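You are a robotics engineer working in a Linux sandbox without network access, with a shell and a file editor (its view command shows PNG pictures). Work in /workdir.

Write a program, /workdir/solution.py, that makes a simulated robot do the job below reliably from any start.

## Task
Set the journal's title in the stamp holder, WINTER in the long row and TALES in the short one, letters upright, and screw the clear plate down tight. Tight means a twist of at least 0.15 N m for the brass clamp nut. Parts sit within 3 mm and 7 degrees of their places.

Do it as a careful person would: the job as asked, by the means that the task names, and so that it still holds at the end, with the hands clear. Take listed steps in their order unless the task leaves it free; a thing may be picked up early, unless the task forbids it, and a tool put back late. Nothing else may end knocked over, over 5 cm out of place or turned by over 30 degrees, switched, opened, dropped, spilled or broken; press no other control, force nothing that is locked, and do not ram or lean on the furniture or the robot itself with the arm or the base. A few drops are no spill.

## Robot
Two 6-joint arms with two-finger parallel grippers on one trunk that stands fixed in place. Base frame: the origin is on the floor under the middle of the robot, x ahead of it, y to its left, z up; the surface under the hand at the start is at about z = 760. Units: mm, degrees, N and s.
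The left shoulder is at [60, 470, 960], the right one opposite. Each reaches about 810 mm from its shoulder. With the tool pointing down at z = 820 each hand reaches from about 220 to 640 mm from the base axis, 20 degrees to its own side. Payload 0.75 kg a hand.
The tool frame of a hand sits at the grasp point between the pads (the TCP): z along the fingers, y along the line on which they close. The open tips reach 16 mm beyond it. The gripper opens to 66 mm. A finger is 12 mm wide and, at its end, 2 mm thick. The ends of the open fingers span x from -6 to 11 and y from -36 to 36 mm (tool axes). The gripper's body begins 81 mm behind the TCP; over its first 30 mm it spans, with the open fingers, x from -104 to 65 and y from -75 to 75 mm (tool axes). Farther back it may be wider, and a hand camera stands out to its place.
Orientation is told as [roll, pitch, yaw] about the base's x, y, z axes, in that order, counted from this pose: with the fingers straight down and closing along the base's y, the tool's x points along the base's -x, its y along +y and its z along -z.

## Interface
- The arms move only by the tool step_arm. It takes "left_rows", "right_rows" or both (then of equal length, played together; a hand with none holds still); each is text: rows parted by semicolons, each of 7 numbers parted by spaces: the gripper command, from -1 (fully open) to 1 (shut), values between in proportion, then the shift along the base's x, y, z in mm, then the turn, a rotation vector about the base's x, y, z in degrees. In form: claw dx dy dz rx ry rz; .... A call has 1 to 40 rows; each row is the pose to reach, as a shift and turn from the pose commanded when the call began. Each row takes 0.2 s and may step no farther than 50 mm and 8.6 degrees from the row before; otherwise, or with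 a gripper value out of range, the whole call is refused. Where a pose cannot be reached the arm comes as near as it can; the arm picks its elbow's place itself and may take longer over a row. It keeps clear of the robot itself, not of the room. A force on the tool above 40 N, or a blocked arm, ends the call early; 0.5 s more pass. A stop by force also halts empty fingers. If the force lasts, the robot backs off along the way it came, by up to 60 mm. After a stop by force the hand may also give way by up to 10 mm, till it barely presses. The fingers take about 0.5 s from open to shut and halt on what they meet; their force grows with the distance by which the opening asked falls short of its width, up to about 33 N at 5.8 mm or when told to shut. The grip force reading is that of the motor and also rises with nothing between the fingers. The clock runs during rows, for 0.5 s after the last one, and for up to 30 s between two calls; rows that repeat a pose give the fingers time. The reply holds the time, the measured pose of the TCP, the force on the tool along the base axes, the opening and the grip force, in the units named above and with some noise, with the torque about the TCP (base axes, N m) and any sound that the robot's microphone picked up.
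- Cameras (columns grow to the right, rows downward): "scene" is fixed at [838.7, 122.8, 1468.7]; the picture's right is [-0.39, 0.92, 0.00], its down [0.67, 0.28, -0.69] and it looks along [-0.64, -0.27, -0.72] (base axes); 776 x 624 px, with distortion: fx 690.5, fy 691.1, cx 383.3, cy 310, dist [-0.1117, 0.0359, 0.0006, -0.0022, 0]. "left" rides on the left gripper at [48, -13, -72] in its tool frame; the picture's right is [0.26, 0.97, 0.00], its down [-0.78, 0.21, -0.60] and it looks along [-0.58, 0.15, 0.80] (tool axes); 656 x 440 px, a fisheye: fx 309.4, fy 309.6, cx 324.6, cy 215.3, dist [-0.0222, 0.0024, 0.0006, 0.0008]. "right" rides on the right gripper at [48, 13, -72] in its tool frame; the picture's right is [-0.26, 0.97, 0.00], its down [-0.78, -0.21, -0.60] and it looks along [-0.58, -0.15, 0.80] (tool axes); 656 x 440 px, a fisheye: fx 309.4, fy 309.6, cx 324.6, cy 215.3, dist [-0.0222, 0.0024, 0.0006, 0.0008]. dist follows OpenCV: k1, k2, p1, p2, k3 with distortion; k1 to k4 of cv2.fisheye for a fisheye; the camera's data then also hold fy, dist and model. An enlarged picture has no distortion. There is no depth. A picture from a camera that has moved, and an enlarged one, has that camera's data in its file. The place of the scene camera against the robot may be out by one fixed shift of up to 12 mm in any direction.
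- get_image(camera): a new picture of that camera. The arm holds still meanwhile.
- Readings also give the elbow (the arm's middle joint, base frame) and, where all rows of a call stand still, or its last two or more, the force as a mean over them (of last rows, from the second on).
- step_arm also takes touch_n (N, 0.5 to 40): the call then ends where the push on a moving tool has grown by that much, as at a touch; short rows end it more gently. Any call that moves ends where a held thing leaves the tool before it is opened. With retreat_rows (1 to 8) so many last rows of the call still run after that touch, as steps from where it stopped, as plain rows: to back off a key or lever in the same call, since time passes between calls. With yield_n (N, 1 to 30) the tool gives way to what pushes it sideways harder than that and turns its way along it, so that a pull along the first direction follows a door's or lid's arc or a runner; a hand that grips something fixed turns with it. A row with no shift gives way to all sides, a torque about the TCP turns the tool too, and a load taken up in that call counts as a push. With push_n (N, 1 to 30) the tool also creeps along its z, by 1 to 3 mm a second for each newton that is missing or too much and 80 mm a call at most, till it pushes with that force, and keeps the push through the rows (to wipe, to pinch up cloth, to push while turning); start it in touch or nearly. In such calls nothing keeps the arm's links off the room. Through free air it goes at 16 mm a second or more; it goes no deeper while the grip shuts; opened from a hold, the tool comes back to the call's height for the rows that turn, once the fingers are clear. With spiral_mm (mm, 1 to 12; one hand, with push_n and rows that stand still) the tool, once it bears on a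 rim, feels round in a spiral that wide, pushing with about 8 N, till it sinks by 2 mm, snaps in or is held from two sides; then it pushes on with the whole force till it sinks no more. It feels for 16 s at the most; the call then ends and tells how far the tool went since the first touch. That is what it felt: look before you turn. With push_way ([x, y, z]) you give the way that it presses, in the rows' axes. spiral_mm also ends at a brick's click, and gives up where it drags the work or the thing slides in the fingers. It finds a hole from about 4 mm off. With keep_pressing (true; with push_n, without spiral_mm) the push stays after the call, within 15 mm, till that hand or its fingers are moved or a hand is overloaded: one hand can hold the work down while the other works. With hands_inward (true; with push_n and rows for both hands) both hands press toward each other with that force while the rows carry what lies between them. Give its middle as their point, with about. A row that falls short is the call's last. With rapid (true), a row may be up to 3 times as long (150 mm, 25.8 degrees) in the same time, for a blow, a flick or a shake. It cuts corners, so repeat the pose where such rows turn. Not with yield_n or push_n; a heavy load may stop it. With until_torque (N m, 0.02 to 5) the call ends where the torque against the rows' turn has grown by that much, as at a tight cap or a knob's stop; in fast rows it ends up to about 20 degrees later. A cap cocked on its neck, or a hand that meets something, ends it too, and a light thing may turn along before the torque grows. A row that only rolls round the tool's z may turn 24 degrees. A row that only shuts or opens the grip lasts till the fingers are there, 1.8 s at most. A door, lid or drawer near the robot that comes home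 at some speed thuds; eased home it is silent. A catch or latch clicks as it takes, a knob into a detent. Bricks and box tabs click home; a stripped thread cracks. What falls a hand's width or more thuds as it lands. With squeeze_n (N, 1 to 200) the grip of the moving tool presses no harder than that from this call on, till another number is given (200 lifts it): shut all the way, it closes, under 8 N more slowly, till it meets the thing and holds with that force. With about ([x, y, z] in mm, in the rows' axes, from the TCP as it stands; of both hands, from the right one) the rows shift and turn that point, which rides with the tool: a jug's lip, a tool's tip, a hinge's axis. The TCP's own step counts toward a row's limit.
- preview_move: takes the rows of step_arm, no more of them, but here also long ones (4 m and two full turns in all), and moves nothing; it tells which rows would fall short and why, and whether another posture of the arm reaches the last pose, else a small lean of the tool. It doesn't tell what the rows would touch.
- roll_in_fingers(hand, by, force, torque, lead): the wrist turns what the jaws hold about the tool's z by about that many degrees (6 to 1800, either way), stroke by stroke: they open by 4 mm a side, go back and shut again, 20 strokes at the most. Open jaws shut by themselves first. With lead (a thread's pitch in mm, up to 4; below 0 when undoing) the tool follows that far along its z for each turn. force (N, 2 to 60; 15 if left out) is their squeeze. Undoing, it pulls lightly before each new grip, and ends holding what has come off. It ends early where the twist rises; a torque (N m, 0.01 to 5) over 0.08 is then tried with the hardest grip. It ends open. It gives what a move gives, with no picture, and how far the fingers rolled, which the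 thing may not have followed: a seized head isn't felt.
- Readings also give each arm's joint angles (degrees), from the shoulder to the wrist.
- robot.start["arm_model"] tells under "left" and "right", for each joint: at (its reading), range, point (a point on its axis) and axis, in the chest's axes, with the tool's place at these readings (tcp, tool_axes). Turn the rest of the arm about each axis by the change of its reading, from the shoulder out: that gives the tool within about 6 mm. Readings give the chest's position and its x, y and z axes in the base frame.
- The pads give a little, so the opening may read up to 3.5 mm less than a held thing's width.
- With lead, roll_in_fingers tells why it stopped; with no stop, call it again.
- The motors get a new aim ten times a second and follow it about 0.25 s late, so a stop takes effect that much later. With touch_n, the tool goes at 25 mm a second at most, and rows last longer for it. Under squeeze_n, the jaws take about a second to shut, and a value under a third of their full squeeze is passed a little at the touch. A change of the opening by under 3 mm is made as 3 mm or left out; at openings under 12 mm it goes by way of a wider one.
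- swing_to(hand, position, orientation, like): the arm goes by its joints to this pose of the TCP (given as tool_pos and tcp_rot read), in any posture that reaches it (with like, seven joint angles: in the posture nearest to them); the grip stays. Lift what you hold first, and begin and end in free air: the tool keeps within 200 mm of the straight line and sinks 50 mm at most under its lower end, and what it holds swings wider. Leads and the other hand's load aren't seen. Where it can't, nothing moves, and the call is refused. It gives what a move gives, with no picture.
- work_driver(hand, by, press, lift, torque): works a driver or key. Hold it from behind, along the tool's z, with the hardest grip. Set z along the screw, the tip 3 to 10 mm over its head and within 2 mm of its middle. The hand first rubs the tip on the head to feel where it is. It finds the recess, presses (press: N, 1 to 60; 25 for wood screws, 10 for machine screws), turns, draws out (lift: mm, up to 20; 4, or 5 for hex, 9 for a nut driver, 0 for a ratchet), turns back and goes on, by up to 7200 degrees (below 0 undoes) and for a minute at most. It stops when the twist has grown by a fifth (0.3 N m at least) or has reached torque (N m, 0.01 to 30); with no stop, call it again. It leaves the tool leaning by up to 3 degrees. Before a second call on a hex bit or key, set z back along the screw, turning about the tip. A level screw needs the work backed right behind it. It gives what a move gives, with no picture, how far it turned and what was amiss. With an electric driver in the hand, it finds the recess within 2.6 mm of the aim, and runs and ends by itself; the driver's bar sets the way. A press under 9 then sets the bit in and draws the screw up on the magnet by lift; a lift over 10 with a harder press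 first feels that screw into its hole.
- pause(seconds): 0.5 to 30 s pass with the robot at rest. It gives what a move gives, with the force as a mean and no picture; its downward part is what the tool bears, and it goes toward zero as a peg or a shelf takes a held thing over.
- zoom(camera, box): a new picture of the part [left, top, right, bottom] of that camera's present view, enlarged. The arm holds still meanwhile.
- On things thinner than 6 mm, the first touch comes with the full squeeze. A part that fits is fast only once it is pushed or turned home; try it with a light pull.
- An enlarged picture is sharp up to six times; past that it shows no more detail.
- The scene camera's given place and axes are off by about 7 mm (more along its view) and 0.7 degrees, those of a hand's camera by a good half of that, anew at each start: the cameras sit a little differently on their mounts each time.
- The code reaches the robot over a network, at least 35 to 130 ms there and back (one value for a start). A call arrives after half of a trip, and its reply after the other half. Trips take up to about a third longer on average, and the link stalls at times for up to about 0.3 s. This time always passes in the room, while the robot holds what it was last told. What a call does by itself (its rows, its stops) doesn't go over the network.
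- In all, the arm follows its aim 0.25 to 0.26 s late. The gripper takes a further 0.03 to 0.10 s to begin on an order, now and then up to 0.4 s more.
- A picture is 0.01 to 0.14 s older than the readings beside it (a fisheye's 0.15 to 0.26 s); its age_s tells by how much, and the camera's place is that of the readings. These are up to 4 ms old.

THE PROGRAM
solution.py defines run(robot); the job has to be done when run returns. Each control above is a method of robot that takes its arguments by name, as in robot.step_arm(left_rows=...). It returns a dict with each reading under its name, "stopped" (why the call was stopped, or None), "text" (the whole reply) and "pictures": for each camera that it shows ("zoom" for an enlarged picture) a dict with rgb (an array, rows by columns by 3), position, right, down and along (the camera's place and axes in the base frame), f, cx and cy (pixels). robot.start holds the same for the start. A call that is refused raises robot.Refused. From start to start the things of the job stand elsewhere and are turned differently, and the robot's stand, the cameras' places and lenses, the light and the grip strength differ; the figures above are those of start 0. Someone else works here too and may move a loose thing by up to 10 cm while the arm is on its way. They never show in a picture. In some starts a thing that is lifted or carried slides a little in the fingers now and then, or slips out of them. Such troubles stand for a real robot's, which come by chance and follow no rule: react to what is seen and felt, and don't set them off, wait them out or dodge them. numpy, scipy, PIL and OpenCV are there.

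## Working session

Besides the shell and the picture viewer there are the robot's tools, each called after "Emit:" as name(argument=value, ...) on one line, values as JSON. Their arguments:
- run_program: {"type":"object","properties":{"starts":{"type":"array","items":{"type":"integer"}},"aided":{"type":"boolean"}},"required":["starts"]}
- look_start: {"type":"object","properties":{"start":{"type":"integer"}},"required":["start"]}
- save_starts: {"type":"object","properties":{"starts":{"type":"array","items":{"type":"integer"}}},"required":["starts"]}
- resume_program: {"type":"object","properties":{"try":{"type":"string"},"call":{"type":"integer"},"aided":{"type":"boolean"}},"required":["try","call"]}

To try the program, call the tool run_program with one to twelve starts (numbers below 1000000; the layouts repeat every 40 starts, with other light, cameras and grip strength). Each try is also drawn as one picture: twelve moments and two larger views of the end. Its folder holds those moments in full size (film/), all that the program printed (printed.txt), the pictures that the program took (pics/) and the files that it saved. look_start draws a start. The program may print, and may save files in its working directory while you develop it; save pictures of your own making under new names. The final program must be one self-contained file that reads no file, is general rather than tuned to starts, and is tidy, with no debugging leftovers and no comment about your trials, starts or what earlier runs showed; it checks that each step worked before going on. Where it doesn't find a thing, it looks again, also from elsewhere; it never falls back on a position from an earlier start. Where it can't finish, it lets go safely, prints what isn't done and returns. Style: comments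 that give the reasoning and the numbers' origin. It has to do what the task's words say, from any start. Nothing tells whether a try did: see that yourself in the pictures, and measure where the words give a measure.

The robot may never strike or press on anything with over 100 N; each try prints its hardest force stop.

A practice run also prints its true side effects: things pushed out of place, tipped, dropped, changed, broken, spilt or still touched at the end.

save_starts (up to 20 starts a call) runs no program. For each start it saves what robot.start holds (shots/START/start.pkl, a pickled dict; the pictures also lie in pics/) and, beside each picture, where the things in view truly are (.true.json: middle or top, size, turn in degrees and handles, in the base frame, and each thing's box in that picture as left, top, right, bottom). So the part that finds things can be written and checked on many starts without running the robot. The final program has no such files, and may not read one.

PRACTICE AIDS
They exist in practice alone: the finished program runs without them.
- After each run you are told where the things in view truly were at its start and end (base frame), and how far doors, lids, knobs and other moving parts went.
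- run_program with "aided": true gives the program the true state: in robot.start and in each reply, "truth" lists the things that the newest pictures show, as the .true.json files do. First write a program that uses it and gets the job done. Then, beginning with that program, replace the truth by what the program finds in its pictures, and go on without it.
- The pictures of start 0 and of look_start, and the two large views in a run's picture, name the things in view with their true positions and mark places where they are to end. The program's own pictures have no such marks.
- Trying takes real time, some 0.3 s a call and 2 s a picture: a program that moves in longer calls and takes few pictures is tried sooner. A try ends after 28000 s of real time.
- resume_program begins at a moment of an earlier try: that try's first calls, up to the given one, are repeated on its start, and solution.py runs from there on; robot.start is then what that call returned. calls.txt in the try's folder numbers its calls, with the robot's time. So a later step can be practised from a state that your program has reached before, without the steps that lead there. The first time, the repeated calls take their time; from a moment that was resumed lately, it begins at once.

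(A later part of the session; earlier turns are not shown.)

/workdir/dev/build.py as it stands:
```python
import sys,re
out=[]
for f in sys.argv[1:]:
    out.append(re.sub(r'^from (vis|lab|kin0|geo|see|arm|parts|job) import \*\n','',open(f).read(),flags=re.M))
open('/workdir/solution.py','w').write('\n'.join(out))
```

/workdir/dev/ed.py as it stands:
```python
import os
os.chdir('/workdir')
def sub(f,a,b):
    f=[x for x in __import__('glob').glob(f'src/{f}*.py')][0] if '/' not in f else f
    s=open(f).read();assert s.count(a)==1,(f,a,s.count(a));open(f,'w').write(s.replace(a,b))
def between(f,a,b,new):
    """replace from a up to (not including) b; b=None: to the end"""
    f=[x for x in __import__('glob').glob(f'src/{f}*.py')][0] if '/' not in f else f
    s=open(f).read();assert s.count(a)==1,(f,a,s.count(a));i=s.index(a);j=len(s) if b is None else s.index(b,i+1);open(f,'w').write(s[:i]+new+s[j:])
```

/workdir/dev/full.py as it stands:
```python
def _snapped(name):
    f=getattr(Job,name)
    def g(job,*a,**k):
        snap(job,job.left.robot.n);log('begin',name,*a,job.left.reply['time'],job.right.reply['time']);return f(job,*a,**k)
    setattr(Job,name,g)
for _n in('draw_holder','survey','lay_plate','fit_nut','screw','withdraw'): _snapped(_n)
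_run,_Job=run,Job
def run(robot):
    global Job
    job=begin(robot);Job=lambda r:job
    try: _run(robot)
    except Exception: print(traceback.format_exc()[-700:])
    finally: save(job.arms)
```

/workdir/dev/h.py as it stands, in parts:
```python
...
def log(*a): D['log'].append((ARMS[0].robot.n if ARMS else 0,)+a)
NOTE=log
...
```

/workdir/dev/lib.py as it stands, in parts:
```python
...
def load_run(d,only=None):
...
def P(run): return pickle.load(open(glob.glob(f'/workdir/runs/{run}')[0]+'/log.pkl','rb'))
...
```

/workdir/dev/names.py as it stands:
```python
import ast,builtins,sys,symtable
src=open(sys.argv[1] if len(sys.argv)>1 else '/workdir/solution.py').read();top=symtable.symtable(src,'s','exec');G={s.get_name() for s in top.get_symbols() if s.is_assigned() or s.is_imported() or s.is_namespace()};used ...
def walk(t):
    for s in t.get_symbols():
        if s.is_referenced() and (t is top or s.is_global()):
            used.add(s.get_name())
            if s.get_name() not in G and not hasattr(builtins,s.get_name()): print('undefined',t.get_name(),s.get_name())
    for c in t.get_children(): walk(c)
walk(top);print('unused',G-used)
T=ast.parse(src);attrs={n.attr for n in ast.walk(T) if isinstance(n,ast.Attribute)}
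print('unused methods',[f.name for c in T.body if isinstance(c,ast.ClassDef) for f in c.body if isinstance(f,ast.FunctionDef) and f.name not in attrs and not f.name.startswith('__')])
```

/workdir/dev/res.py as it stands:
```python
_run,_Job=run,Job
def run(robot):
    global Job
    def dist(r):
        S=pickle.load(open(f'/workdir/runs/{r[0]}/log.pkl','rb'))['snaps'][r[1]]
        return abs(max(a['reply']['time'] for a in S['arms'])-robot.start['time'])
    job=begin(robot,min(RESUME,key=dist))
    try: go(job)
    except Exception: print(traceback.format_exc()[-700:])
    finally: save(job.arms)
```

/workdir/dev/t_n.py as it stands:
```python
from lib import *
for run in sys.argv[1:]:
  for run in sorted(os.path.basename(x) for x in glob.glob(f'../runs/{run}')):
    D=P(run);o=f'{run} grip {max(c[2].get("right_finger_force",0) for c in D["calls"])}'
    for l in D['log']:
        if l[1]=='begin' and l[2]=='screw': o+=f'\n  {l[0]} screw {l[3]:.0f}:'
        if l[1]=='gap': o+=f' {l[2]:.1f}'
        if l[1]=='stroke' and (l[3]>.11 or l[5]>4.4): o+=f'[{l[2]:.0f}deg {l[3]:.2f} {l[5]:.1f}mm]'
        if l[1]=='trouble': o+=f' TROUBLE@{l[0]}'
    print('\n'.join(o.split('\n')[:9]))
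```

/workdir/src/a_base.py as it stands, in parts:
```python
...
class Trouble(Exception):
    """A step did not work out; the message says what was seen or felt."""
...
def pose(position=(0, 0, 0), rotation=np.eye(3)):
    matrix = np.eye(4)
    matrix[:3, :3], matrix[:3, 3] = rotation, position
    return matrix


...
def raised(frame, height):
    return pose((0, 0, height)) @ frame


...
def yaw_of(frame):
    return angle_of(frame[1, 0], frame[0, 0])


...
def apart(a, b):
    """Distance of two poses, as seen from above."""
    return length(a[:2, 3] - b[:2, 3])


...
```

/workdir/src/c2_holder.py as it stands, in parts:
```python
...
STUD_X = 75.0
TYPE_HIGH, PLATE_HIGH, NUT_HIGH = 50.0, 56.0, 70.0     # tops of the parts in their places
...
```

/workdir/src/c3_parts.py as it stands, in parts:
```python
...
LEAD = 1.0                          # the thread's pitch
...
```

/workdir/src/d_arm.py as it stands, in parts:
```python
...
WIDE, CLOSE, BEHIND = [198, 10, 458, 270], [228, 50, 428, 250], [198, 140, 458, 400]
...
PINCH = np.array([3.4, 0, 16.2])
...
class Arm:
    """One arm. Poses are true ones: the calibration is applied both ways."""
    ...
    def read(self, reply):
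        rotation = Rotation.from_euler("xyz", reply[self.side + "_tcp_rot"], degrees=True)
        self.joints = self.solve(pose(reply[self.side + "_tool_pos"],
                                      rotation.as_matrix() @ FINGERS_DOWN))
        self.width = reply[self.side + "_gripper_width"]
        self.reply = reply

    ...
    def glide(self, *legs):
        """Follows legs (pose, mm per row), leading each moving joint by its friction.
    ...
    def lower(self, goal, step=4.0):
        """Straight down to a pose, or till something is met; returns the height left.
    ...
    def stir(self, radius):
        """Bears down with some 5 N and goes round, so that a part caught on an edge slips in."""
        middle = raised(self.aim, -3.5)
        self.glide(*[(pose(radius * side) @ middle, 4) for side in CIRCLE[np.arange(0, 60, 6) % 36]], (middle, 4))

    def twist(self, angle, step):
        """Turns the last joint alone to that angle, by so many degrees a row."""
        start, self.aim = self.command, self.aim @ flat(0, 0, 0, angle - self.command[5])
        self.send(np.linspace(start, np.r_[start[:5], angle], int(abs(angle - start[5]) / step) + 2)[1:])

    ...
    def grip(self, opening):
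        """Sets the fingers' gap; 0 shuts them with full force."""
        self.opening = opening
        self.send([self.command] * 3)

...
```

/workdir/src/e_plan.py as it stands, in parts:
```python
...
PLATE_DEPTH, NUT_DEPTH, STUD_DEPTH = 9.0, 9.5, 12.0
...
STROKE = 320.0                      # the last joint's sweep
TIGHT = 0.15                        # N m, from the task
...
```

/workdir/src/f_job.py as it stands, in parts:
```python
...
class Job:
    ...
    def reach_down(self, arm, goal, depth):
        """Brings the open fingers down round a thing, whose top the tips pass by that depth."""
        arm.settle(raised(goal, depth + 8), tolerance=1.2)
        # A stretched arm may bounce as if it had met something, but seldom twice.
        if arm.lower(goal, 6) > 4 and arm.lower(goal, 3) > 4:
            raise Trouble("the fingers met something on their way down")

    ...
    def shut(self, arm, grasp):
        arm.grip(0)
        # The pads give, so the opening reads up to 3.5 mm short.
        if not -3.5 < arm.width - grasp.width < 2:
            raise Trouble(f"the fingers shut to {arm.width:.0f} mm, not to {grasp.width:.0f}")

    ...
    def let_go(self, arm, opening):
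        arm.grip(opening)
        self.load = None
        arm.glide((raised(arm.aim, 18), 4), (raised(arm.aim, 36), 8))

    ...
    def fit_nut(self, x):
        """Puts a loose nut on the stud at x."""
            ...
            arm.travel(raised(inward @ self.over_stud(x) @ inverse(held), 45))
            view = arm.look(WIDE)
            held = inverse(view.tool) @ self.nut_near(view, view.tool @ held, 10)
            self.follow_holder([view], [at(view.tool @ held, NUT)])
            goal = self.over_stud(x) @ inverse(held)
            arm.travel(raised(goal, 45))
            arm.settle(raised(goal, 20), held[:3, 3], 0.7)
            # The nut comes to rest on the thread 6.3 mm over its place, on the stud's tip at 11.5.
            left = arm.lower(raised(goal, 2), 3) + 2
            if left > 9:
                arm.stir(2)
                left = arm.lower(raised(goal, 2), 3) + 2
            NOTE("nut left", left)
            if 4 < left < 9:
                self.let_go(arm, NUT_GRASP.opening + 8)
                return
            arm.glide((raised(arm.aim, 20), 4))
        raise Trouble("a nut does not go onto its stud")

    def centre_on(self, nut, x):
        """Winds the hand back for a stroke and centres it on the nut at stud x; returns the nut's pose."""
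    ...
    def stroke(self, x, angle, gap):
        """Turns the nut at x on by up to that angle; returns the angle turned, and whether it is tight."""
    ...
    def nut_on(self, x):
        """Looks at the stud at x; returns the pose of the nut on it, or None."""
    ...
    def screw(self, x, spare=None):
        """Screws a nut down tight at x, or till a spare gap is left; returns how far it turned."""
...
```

```bash
cd /workdir/dev; python3 - <<'E'
from ed import *
sub('f_job','''            left = arm.lower(raised(goal, 2), 3) + 2
            if left > 9:
                arm.stir(2)
                left = arm.lower(raised(goal, 2), 3) + 2
            NOTE("nut left", left)
            if 4 < left < 9:
''','''            left = arm.lower(raised(goal, 3.5), 3) + 3.5
            if left > 9:
                arm.stir(2)
                left = arm.lower(raised(goal, 3.5), 3) + 3.5
            NOTE("nut left", left)
            if left < 9:
''')
E
cat > e2.py <<'E'
RESUME=[('027_start115',845),('027_start108',1130)]
_roll=Arm.roll
def roll(a,angle):
    _roll(a,angle)
    if angle<=20:
        tq=a.torque;r=a.robot.zoom(camera='right',box=CLOSE)
        T=r.get('truth') or []
        if isinstance(T,dict): T=T.get('things',[])
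        log('rolled',a.joints[5],yaw_of(a.tool),tq,a.reply['right_torque'][2],a.width,[(t['name'][:11],t['centre'],t['yaw'],t['tilt']) for t in T if 'nut' in t['name'] or 'holder' in t['name'] or 'plate' in t['name']])
Arm.roll=roll
def go(job):
    job.screw(-75.0);job.screw(75.0)
    for x in (-75.0,75.0,-75.0):
        if job.screw(x)<35: break
    log('extra')
    arm=job.right
    for x in (75.0,-75.0):
        nut=job.nut_on(x);arm.grip(NUT_GRASP.opening);job.reach_down(arm,nut@NUT_GRASP.tool,NUT_DEPTH);job.centre_on(nut,x);job.shut(arm,NUT_GRASP)
        for i in range(16): arm.roll(4)
        arm.twist(arm.joints[5],8);job.let_go(arm,NUT_GRASP.opening+8)
E
python3 build.py ../src/*.py h.py e2.py res.py; python3 names.py
```

```text
unused {'label_picture', 'TAG', '_run', '_Job', 'PITCH'}
unused methods []
```

Emit:
resume_program(try="runs/027_start115", call=845, aided=true)

```text
start 115: the program ran to its end; ended at 2220 s after 451 calls; force stops 0; side effects: none; picture: runs/030_start115/film.png
truly, at the start (base frame, mm): letter a stamp middle [393.0, 105.0, 787.0], turned -91.0 degrees; letter e stamp middle [392.0, 37.0, 787.0], turned -91.0 degrees; letter e stamp middle [392.0, 3.0, 787.0], turned -91.0 degrees; letter i stamp middle [347.0, 105.0, 787.0], turned -91.0 degrees; letter l stamp middle [450.0, 49.0, 767.0], turned -80.0 degrees; letter n stamp middle [498.0, 8.0, 781.0], turned -92.0 degrees; letter r stamp middle [301.0, 106.0, 787.0], turned -91.0 degrees; letter s stamp middle [300.0, 72.0, 787.0], turned -91.0 degrees; letter t stamp middle [300.0, 38.0, 787.0], turned -91.0 degrees; letter t stamp middle [300.0, 4.0, 787.0], turned -91.0 degrees; letter w stamp middle [308.0, -61.0, 781.0], turned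 -92.0 degrees; clear clamp plate middle [388.0, -425.0, 779.0], turned -90.0 degrees; brass clamp nut middle [465.0, -484.0, 767.0], turned -100.0 degrees; brass clamp nut middle [318.0, -442.0, 775.0], turned 78.0 degrees; letter o stamp middle [346.0, 3.0, 787.0], turned -91.0 degrees; letter p stamp middle [345.0, -31.0, 787.0], turned -91.0 degrees
truly, at the end (base frame, mm): letter a stamp middle [422.0, -175.0, 789.0], turned -91.0 degrees; letter e stamp middle [422.0, -209.0, 789.0], turned -90.0 degrees; letter e stamp middle [458.0, -218.0, 789.0], turned -91.0 degrees; letter i stamp middle [459.0, -167.0, 789.0], turned -91.0 degrees; letter l stamp middle [422.0, -192.0, 789.0], turned -92.0 degrees; letter n stamp middle [458.0, -184.0, 789.0], turned -91.0 degrees; letter r stamp middle [458.0, -235.0, 789.0], turned -91.0 degrees; letter s stamp middle [421.0, -226.0, 789.0], turned -91.0 degrees; letter t stamp middle [423.0, -158.0, 789.0], turned -91.0 degrees; letter t stamp middle [458.0, -201.0, 789.0], turned -91.0 degrees; letter w stamp middle [459.0, -150.0, 789.0], turned -91.0 degrees; clear clamp plate middle [439.0, -192.0, 813.0], turned 89.0 degrees; brass clamp nut middle [442.0, -116.0, 822.0], turned 103.0 degrees; brass clamp nut middle [439.0, -268.0, 823.0], turned 92.0 degrees; stamp holder middle [440.0, -192.0, 793.0], turned -91.0 degrees; letter h stamp middle [391.0, -31.0, 787.0], turned -91.0 degrees
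```

```bash
cd /workdir/dev; cat > t_tq.py <<'E'
from lib import *
D=P(sys.argv[1]);o=''
for l in D['log']:
    if l[1]=='rolled':
        N=sorted([t for t in l[7] if 'nut' in t[0]],key=lambda t:t[1][1]);H=[t[2] for t in l[7] if 'holder' in t[0]]
        o+=f' {l[3]:.0f}/'+','.join(f'{t[2]:.0f}' for t in N)+f'/{100*l[4]:.0f}'
    elif l[1] in('stroke','extra'): print(l[0],l[1],o);o=''
print(o)
print([l[7] for l in D['log'] if l[1]=='rolled'][-1])
E
python3 t_tq.py 030_start115; python3 t_n.py '030*'
```

```text
896 stroke  65//3
909 stroke  65//4
922 stroke  64//4
936 stroke  64//4
975 stroke  4//4 -16//3 -36//1 -56//1 -76//5 -96//2 -116//1 -136//2 -156//3 -175//4 165//5 144//1 124//3 104//4 84//-0 64//4
1015 stroke  4//-2 -16//1 -36//3 -56//1 -76//3 -96//2 -116//3 -136//2 -156//1 -176//4 164//4 145//6 124//3 104//4 84//5 64//4
1055 stroke  4//1 -16//1 -36//2 -56//4 -76//3 -96//5 -116//4 -136//3 -156//4 -176//7 164//4 144//1 124//5 104//4 84//5 64//4
1084 stroke  4//2 -16//3 -36//3 -56//8 -76//8 -95//14 -100//12 -105//14 -110//17 -115//20
1160 stroke  -10//10 -30//9 -50//6 -70//13 -75//12 -80//11 -85//9 -90//7 -95//6 -100//4 -105//7 -110//6 -115//10 -120//8 -125//12 -130//11 -135//10 -140//11 -144//13 -150//11 -155//11 -160//10 -164//14 -170//9 -174//18 -179//17 176//18 170//12 166//22
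1192 stroke  20//15 15//10 9//5 4//2 -1//7 -5//20
1195 extra 
 6//11 2//2 -2//2 -6//1 -10//2 -14//12 -18//8 -21//18 -25//16 -29//13 -33//19 -37//16 -41//18 -45//16 -49//20 -53//15 21//18 17//14 13//11 9//6 5//5 0//-2 -3//6 -6//22 -10//18 -15//15 -19//11 -23//7 -27//4 -32//2 -36//-5 -39//7
[('clear clamp', [439.0, -192.0, 813.0], 89.0, 0), ('brass clamp', [442.0, -116.0, 822.0], 103.0, 0), ('brass clamp', [439.0, -268.0, 823.0], 92.0, 0), ('stamp holde', [440.0, -192.0, 793.0], -91.0, 0)]
030_start115 grip 20.9 5.2 5.2 4.1 3.3 2.4 0.7 0.3 -0.5[140deg 0.20 1.7mm] 1.0[205deg 0.22 2.4mm] -1.3[30deg 0.20 0.5mm]
```

```bash
cd /workdir/dev; sed -i "s/if 'nut' in t\[0\]/if 'brass' in t[0]/" t_tq.py; python3 t_tq.py 030_start115 | tail -7
```

```text
1055 stroke  4/-32,-172/1 -16/-32,166/1 -36/-32,146/2 -56/-32,126/4 -76/-32,106/3 -96/-32,86/5 -116/-32,65/4 -136/-32,45/3 -156/-32,25/4 -176/-32,5/7 164/-32,-15/4 144/-32,-35/1 124/-32,-55/5 104/-32,-75/4 84/-32,-95/5 64/-32,-115/4
1084 stroke  4/-32,-136/2 -16/-32,-156/3 -36/-32,-177/3 -56/-32,163/8 -76/-32,143/8 -95/-32,123/14 -100/-32,118/12 -105/-32,113/14 -110/-32,108/17 -115/-32,104/20
1160 stroke  -10/-49,104/10 -30/-68,104/9 -50/-88,104/6 -70/-107,104/13 -75/-112,104/12 -80/-117,104/11 -85/-122,104/9 -90/-127,104/7 -95/-132,104/6 -100/-137,104/4 -105/-142,104/7 -110/-147,104/6 -115/-151,104/10 -120/-156,104/8 -125/-161,104/12 -130/-166,104/11 -135/-171,104/10 -140/-176,104/11 -144/179,104/13 -150/174,104/11 -155/169,104/11 -160/164,104/10 -164/160,104/14 -170/154,104/9 -174/150,104/18 -179/145,104/17 176/141,104/18 170/135,104/12 166/131,104/22
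1192 stroke  20/131,104/15 15/131,104/10 9/131,104/5 4/131,104/2 -1/131,104/7 -5/131,104/20
1195 extra 
 6/130,104/11 2/130,104/2 -2/130,104/2 -6/130,104/1 -10/130,104/2 -14/129,104/12 -18/126,104/8 -21/123,104/18 -25/119,104/16 -29/115,104/13 -33/112,104/19 -37/108,104/16 -41/104,104/18 -45/100,104/16 -49/96,104/20 -53/92,104/15 21/92,104/18 17/92,104/14 13/92,104/11 9/92,104/6 5/92,104/5 0/92,104/-2 -3/92,104/6 -6/92,103/22 -10/92,103/18 -15/92,103/15 -19/92,103/11 -23/92,103/7 -27/92,103/4 -32/92,103/2 -36/92,103/-5 -39/92,103/7
[('clear clamp', [439.0, -192.0, 813.0], 89.0, 0), ('brass clamp', [442.0, -116.0, 822.0], 103.0, 0), ('brass clamp', [439.0, -268.0, 823.0], 92.0, 0), ('stamp holde', [440.0, -192.0, 793.0], -91.0, 0)]
```

```bash
cd /workdir/dev; cat > t.py <<'E'
from lib import *
D=P('030_start115');o=''
C={c[0]:c for c in D['calls']}
for l in D['log']:
    if l[1]=='rolled' and l[0]>1056:
        N=sorted([t for t in l[7] if 'brass' in t[0]],key=lambda t:t[1][1]);c=C[l[0]-1];r=c[2]
        print(l[0],f'{l[3]:.0f}',[int(t[2]) for t in N],f'{l[4]:.2f} {l[5]:.2f} w{l[6]} g{r["right_finger_force"]}',r['right_ft_force'][:2]) if l[0]>1128 else 0
E
python3 t.py
```

```text
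1130 -120 [-156, 104] 0.08 0.13 w22.1 g20.0 [-0.2, -0.7]
1132 -125 [-161, 104] 0.12 0.13 w22.1 g19.9 [-6.6, -4.1]
1134 -130 [-166, 104] 0.11 0.16 w22.1 g19.7 [-2.4, -1.7]
1136 -135 [-171, 104] 0.10 0.14 w22.1 g20.2 [-7.2, -4.5]
1138 -140 [-176, 104] 0.11 0.15 w22.1 g20.3 [-1.6, -2.2]
1140 -144 [179, 104] 0.13 0.15 w22.1 g20.2 [-2.9, -1.8]
1142 -150 [174, 104] 0.11 0.15 w22.1 g19.6 [-2.5, -1.0]
1144 -155 [169, 104] 0.11 0.17 w22.1 g19.6 [-3.1, -2.4]
1146 -160 [164, 104] 0.10 0.16 w22.1 g19.8 [-5.5, -3.0]
1148 -164 [160, 104] 0.14 0.20 w22.1 g19.9 [-4.6, -3.0]
1150 -170 [154, 104] 0.09 0.07 w22.1 g20.0 [0.0, -1.5]
1152 -174 [150, 104] 0.18 0.19 w22.1 g19.9 [0.0, 0.5]
1154 -179 [145, 104] 0.17 0.21 w22.1 g19.4 [-2.8, -1.9]
1156 176 [141, 104] 0.18 0.21 w22.1 g20.0 [-2.3, -1.2]
1158 170 [135, 104] 0.12 0.12 w22.1 g19.8 [-3.5, -2.1]
1160 166 [131, 104] 0.22 0.22 w22.1 g19.5 [-1.9, -1.3]
1182 20 [131, 104] 0.15 0.18 w22.8 g19.6 [0.1, -0.4]
1184 15 [131, 104] 0.10 0.12 w23.1 g20.0 [1.6, 1.1]
1186 9 [131, 104] 0.05 0.05 w22.8 g20.2 [-4.8, -5.2]
1188 4 [131, 104] 0.02 0.02 w22.4 g20.6 [-0.8, -1.0]
1190 -1 [131, 104] 0.07 0.05 w22.4 g20.2 [-0.3, -1.3]
1192 -5 [131, 104] 0.20 0.19 w22.1 g20.3 [1.5, 1.0]
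1213 6 [130, 104] 0.11 0.09 w23.1 g20.0 [-1.8, -0.3]
1215 2 [130, 104] 0.02 0.10 w23.1 g19.9 [-2.6, -1.6]
1217 -2 [130, 104] 0.02 0.03 w22.8 g20.2 [-1.5, -0.4]
1219 -6 [130, 104] 0.01 0.00 w22.4 g20.3 [-1.4, -0.5]
1221 -10 [130, 104] 0.02 0.00 w22.4 g20.0 [-1.2, -0.4]
1223 -14 [129, 104] 0.12 0.12 w22.1 g19.9 [-0.9, -1.4]
1225 -18 [126, 104] 0.08 0.10 w22.1 g19.8 [-1.1, -0.6]
1227 -21 [123, 104] 0.18 0.25 w22.1 g20.4 [-3.5, -3.0]
1229 -25 [119, 104] 0.16 0.08 w22.1 g20.3 [-1.4, -1.2]
1231 -29 [115, 104] 0.13 0.08 w22.1 g20.1 [-2.5, -1.8]
1233 -33 [112, 104] 0.19 0.25 w22.1 g19.6 [-5.1, -3.3]
1235 -37 [108, 104] 0.16 0.17 w22.1 g20.5 [-4.3, -2.5]
1237 -41 [104, 104] 0.18 0.26 w22.1 g19.6 [-4.7, -2.3]
1239 -45 [100, 104] 0.16 0.17 w22.1 g19.9 [-3.7, -2.0]
1241 -49 [96, 104] 0.20 0.23 w22.1 g19.8 [-6.4, -3.8]
1243 -53 [92, 104] 0.15 0.12 w22.1 g19.8 [-4.1, -3.1]
1263 21 [92, 104] 0.18 0.17 w22.8 g19.2 [2.2, 1.9]
1265 17 [92, 104] 0.14 0.18 w23.1 g19.4 [1.0, -0.1]
1267 13 [92, 104] 0.11 0.09 w23.1 g20.2 [7.6, 5.7]
1269 9 [92, 104] 0.06 0.06 w22.8 g20.1 [6.5, 5.6]
1271 5 [92, 104] 0.05 0.05 w22.8 g20.2 [3.0, 2.5]
1273 0 [92, 104] -0.02 -0.01 w22.4 g19.8 [-0.3, 0.0]
1275 -3 [92, 104] 0.06 0.04 w22.1 g19.5 [0.5, 0.1]
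1277 -6 [92, 103] 0.22 0.24 w22.4 g19.8 [1.0, 0.0]
1279 -10 [92, 103] 0.18 0.15 w22.4 g20.5 [4.4, 3.7]
1281 -15 [92, 103] 0.15 0.09 w22.8 g20.2 [-1.2, -0.9]
1283 -19 [92, 103] 0.11 0.14 w23.1 g19.8 [-2.8, -1.9]
1285 -23 [92, 103] 0.07 0.02 w23.1 g20.3 [-0.6, -0.8]
1287 -27 [92, 103] 0.04 0.02 w22.8 g20.4 [-2.1, -1.5]
1289 -32 [92, 103] 0.02 0.01 w22.8 g19.5 [1.2, 1.7]
1291 -36 [92, 103] -0.05 -0.08 w22.4 g19.9 [0.1, -0.3]
1293 -39 [92, 103] 0.07 0.01 w22.1 g19.9 [0.0, -0.6]
```

```bash
cd /workdir/dev; cat > t.py <<'E'
from lib import *
for run,a in(('027_start101',900),('027_start104',1030),('027_start102',1040)):
    D,A,_=load_run(run,lambda i,p:False);A=A['right'];o=run;C=D['calls']
    for i,(n,k,r,t,_,w,aim,cm) in enumerate(C[:-1]):
        if n>a and k=='step_arm':
            A.read(r)
            if w[:2]==['grip','shut']: o+=f'\n {n} {A.width}:'
            if w[1]=='roll': o+=f" {A.width}/{100*0.147*(C[i+1][7]['right'][1][5]-A.joints[5]):.0f}"
    print(o)
E
python3 t.py
```

```text
027_start101
 906 22.9: 22.9/6 22.9/5 22.9/4 22.9/5 22.9/5 22.9/-3 22.6/0 22.6/-0 22.6/2 22.6/2 22.6/4 22.6/-0 22.6/1 22.6/4 22.6/1
 930 22.6: 22.6/1 22.6/4 22.6/2 22.6/7 22.6/6 22.6/7 22.2/5 21.8/11 21.8/27 21.8/23 21.8/31
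 961 22.2: 22.2/2 22.2/6 22.2/5 22.2/9 22.2/10 22.2/8 22.2/14 22.2/13 22.2/18 22.2/16 22.2/17 22.2/16 22.2/16 22.2/22 22.2/23 22.2/32
 995 22.2: 22.6/35
027_start104 22.2/4 22.2/3 22.2/3 22.2/3
 1042 22.3: 22.3/3 22.2/-1 22.2/7 22.2/3 22.2/1 22.2/3 22.2/10 22.2/13 22.2/17 22.3/22 22.7/15 22.9/7 22.3/25 22.7/17 22.9/11 22.3/24 22.6/22 23.0/9 22.2/21 22.7/19
 1070 23.0: 23.0/12 22.7/-3 22.1/15 23.0/13 22.2/3 21.8/6
 1087 22.9: 23.0/13 22.9/4 22.1/7 22.9/9 22.1/18 22.8/13
 1102 22.8: 22.9/16 22.9/4 22.2/4 23.0/8 22.0/23 22.6/21
 1129 22.7: 22.7/9 22.7/9 22.7/5 22.7/8 22.7/11 22.7/13 22.7/14 22.7/14 22.7/20 22.8/14 23.0/16 22.4/5 22.1/19 22.2/15 22.2/22 22.2/23 22.2/22 22.2/22 22.2/22
 1168 22.7: 22.9/20 23.0/8 22.3/0 23.0/12 22.3/23 22.8/19 22.9/9 22.6/23 23.0/14 22.2/24 22.4/24 22.9/21 22.9/4 22.6/20 23.0/13 22.4/-1 23.0/9 22.6/19 23.0/9 22.2/25 22.8/23 23.0/20 22.6/2 22.2/24
 1199 22.7: 22.9/23 23.0/6 22.3/-3 23.0/10 22.1/22 22.6/18
 1226 22.7: 22.8/18 23.0/9 22.6/-3 22.2/20 22.3/22 22.7/24 22.9/11 22.0/23 22.2/27 22.6/28
 1255 22.7: 22.8/20 23.0/7 22.2/-9 20.8/2
 1268 22.7: 22.9/13 23.0/4 22.3/-3 23.0/7 22.2/23 22.6/22
027_start102
 1043 22.8: 22.8/7 22.8/3 22.8/2 22.8/2 22.8/-2 22.8/-2 22.8/-1 22.8/2 22.8/4 22.8/3 22.8/2 22.8/0 22.8/1 22.8/-0 22.8/1
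 1068 22.8: 22.8/1 22.8/3 22.8/1 22.8/-0 22.8/1 22.8/-0 22.8/7 22.8/6 22.8/13 22.1/22 22.1/28 22.1/28
 1100 22.3: 22.3/8 22.3/11 22.3/13 22.3/15 22.3/12 22.3/19 22.3/15 22.3/13 22.3/16 22.3/20 22.3/21 22.3/25 22.3/30
 1133 22.8: 22.8/16 22.6/11 22.1/26 22.3/29 22.6/21
```

```bash
cd /workdir/dev; python3 - <<'E'
from ed import *
between('f_job','    def stroke(self, x, angle, gap):','    def nut_on(self, x):','''    def stroke(self, x, angle, gap):
        """Turns the nut at x on by up to that angle; returns the angle turned, and whether it is tight."""
        arm = self.right
        self.shut(arm, NUT_GRASP)
        if gap > 5.5:
            # A light push, so that the thread takes.
            arm.glide((raised(arm.aim, -2), 4))
        # The fingers slip at 0.011 N m for each newton of their grip, which is 20 N or more.
        aim = np.clip(0.009 * arm.reply["right_finger_force"], TIGHT + 0.05, TIGHT + 0.1)
        turned, tight, twists, narrowest, start = 0, False, [], arm.width, arm.tool @ pose(PINCH)
        while turned < angle and not tight:
            # A free nut takes up to 0.1 N m; on the plate that grows by up to 0.004 a degree.
            step = min(105 if gap > 3 else 5 if x in self.seated else 20, angle - turned)
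            arm.roll(step)
            turned, narrowest = turned + step, min(narrowest, arm.width)
            twists.append(arm.torque)
            if arm.torque > 0.115 and gap <= 3:
                self.seated.add(x)
            # Single readings scatter by 0.03 N m, so three are averaged. One will do if the
            # fingers then slip: the corners of the nut's twelve facets push them 0.8 mm apart.
            slipped = arm.width > narrowest + 0.5 and max(twists[-4:]) > TIGHT + 0.025
            tight = slipped or sum(twists[-3:]) / 3 > aim
            # Fingers that slip also roll off sideways, and would drag the holder along.
            if apart(arm.tool @ pose(PINCH), start) > (3 if x in self.seated else 4.5):
                break
        NOTE("stroke", turned, max(twists), aim, apart(arm.tool @ pose(PINCH), start), slipped, tight, twists)
        arm.twist(arm.joints[5], 8)
        return turned, tight

''')
between('f_job','    def screw(self, x, spare=None):','    # ------------------------------------------------------------ the whole','''    def screw(self, x, spare=None):
        """Screws a nut down at x: tight, or till a spare gap is left under it."""
        arm, nut = self.right, self.nut_on(x)
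        if nut is None:
            self.fit_nut(x)
            nut = self.nut_on(x)
        if nut is None:
            raise Trouble("a nut did not stay on its stud")
        arm.grip(NUT_GRASP.opening)
        self.reach_down(arm, nut @ NUT_GRASP.tool, NUT_DEPTH)
        for _ in range(18):
            nut = self.centre_on(nut, x)
            gap = nut[2, 3] - self.holder[2, 3] - NUT_HIGH
            NOTE("gap", gap)
            if spare is not None and gap < spare + 0.25:
                break
            turned, tight = self.stroke(x, STROKE if spare is None else min(STROKE, 360 * (gap - spare) / LEAD), gap)
            nut = raised(nut, -LEAD * turned / 360)
            if tight and gap - LEAD * turned / 360 > 3:
                raise Trouble("a nut is stiff before it is down on the plate")
            if tight:
                break
        else:
            raise Trouble("a nut does not get tight")
        self.let_go(arm, NUT_GRASP.opening + 8)

    def clamp(self):
        """The studs stand beyond the stamps, so one nut alone would tip the plate: the first
        stops just short of it. Then both are tightened, and the other is tried once more."""
        self.screw(STUD_X, spare=1.0)
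        for x in (-STUD_X, STUD_X, -STUD_X):
            self.screw(x)

''')
E
cat > t_n.py <<'E'
from lib import *
for run in sys.argv[1:]:
  for run in sorted(os.path.basename(x) for x in glob.glob(f'../runs/{run}')):
    D=P(run);o=f'{run} grip {max(c[2].get("right_finger_force",0) for c in D["calls"])}'
    for l in D['log']:
        if l[1]=='begin' and l[2]=='screw': o+=f' | {l[0]}:'
        if l[1]=='gap' and l[2]<2: o+=f' {l[2]:.1f}'
        if l[1]=='stroke' and (l[3]>.115 or l[5]>4.4): o+=f'[{l[2]:.0f}d {l[5]:.0f}mm {"S" if l[6] else "T" if l[7] else "-"} {",".join(f"{100*t:.0f}" for t in l[8][-4:])}]'
        if l[1]=='trouble': o+=f' TROUBLE@{l[0]} {l[2][:40]}'
    print(o[:900])
E
python3 build.py ../src/*.py h.py full.py; python3 names.py
```

```text
unused {'PITCH', 'label_picture', 'TAG', '_Job'}
unused methods []
```

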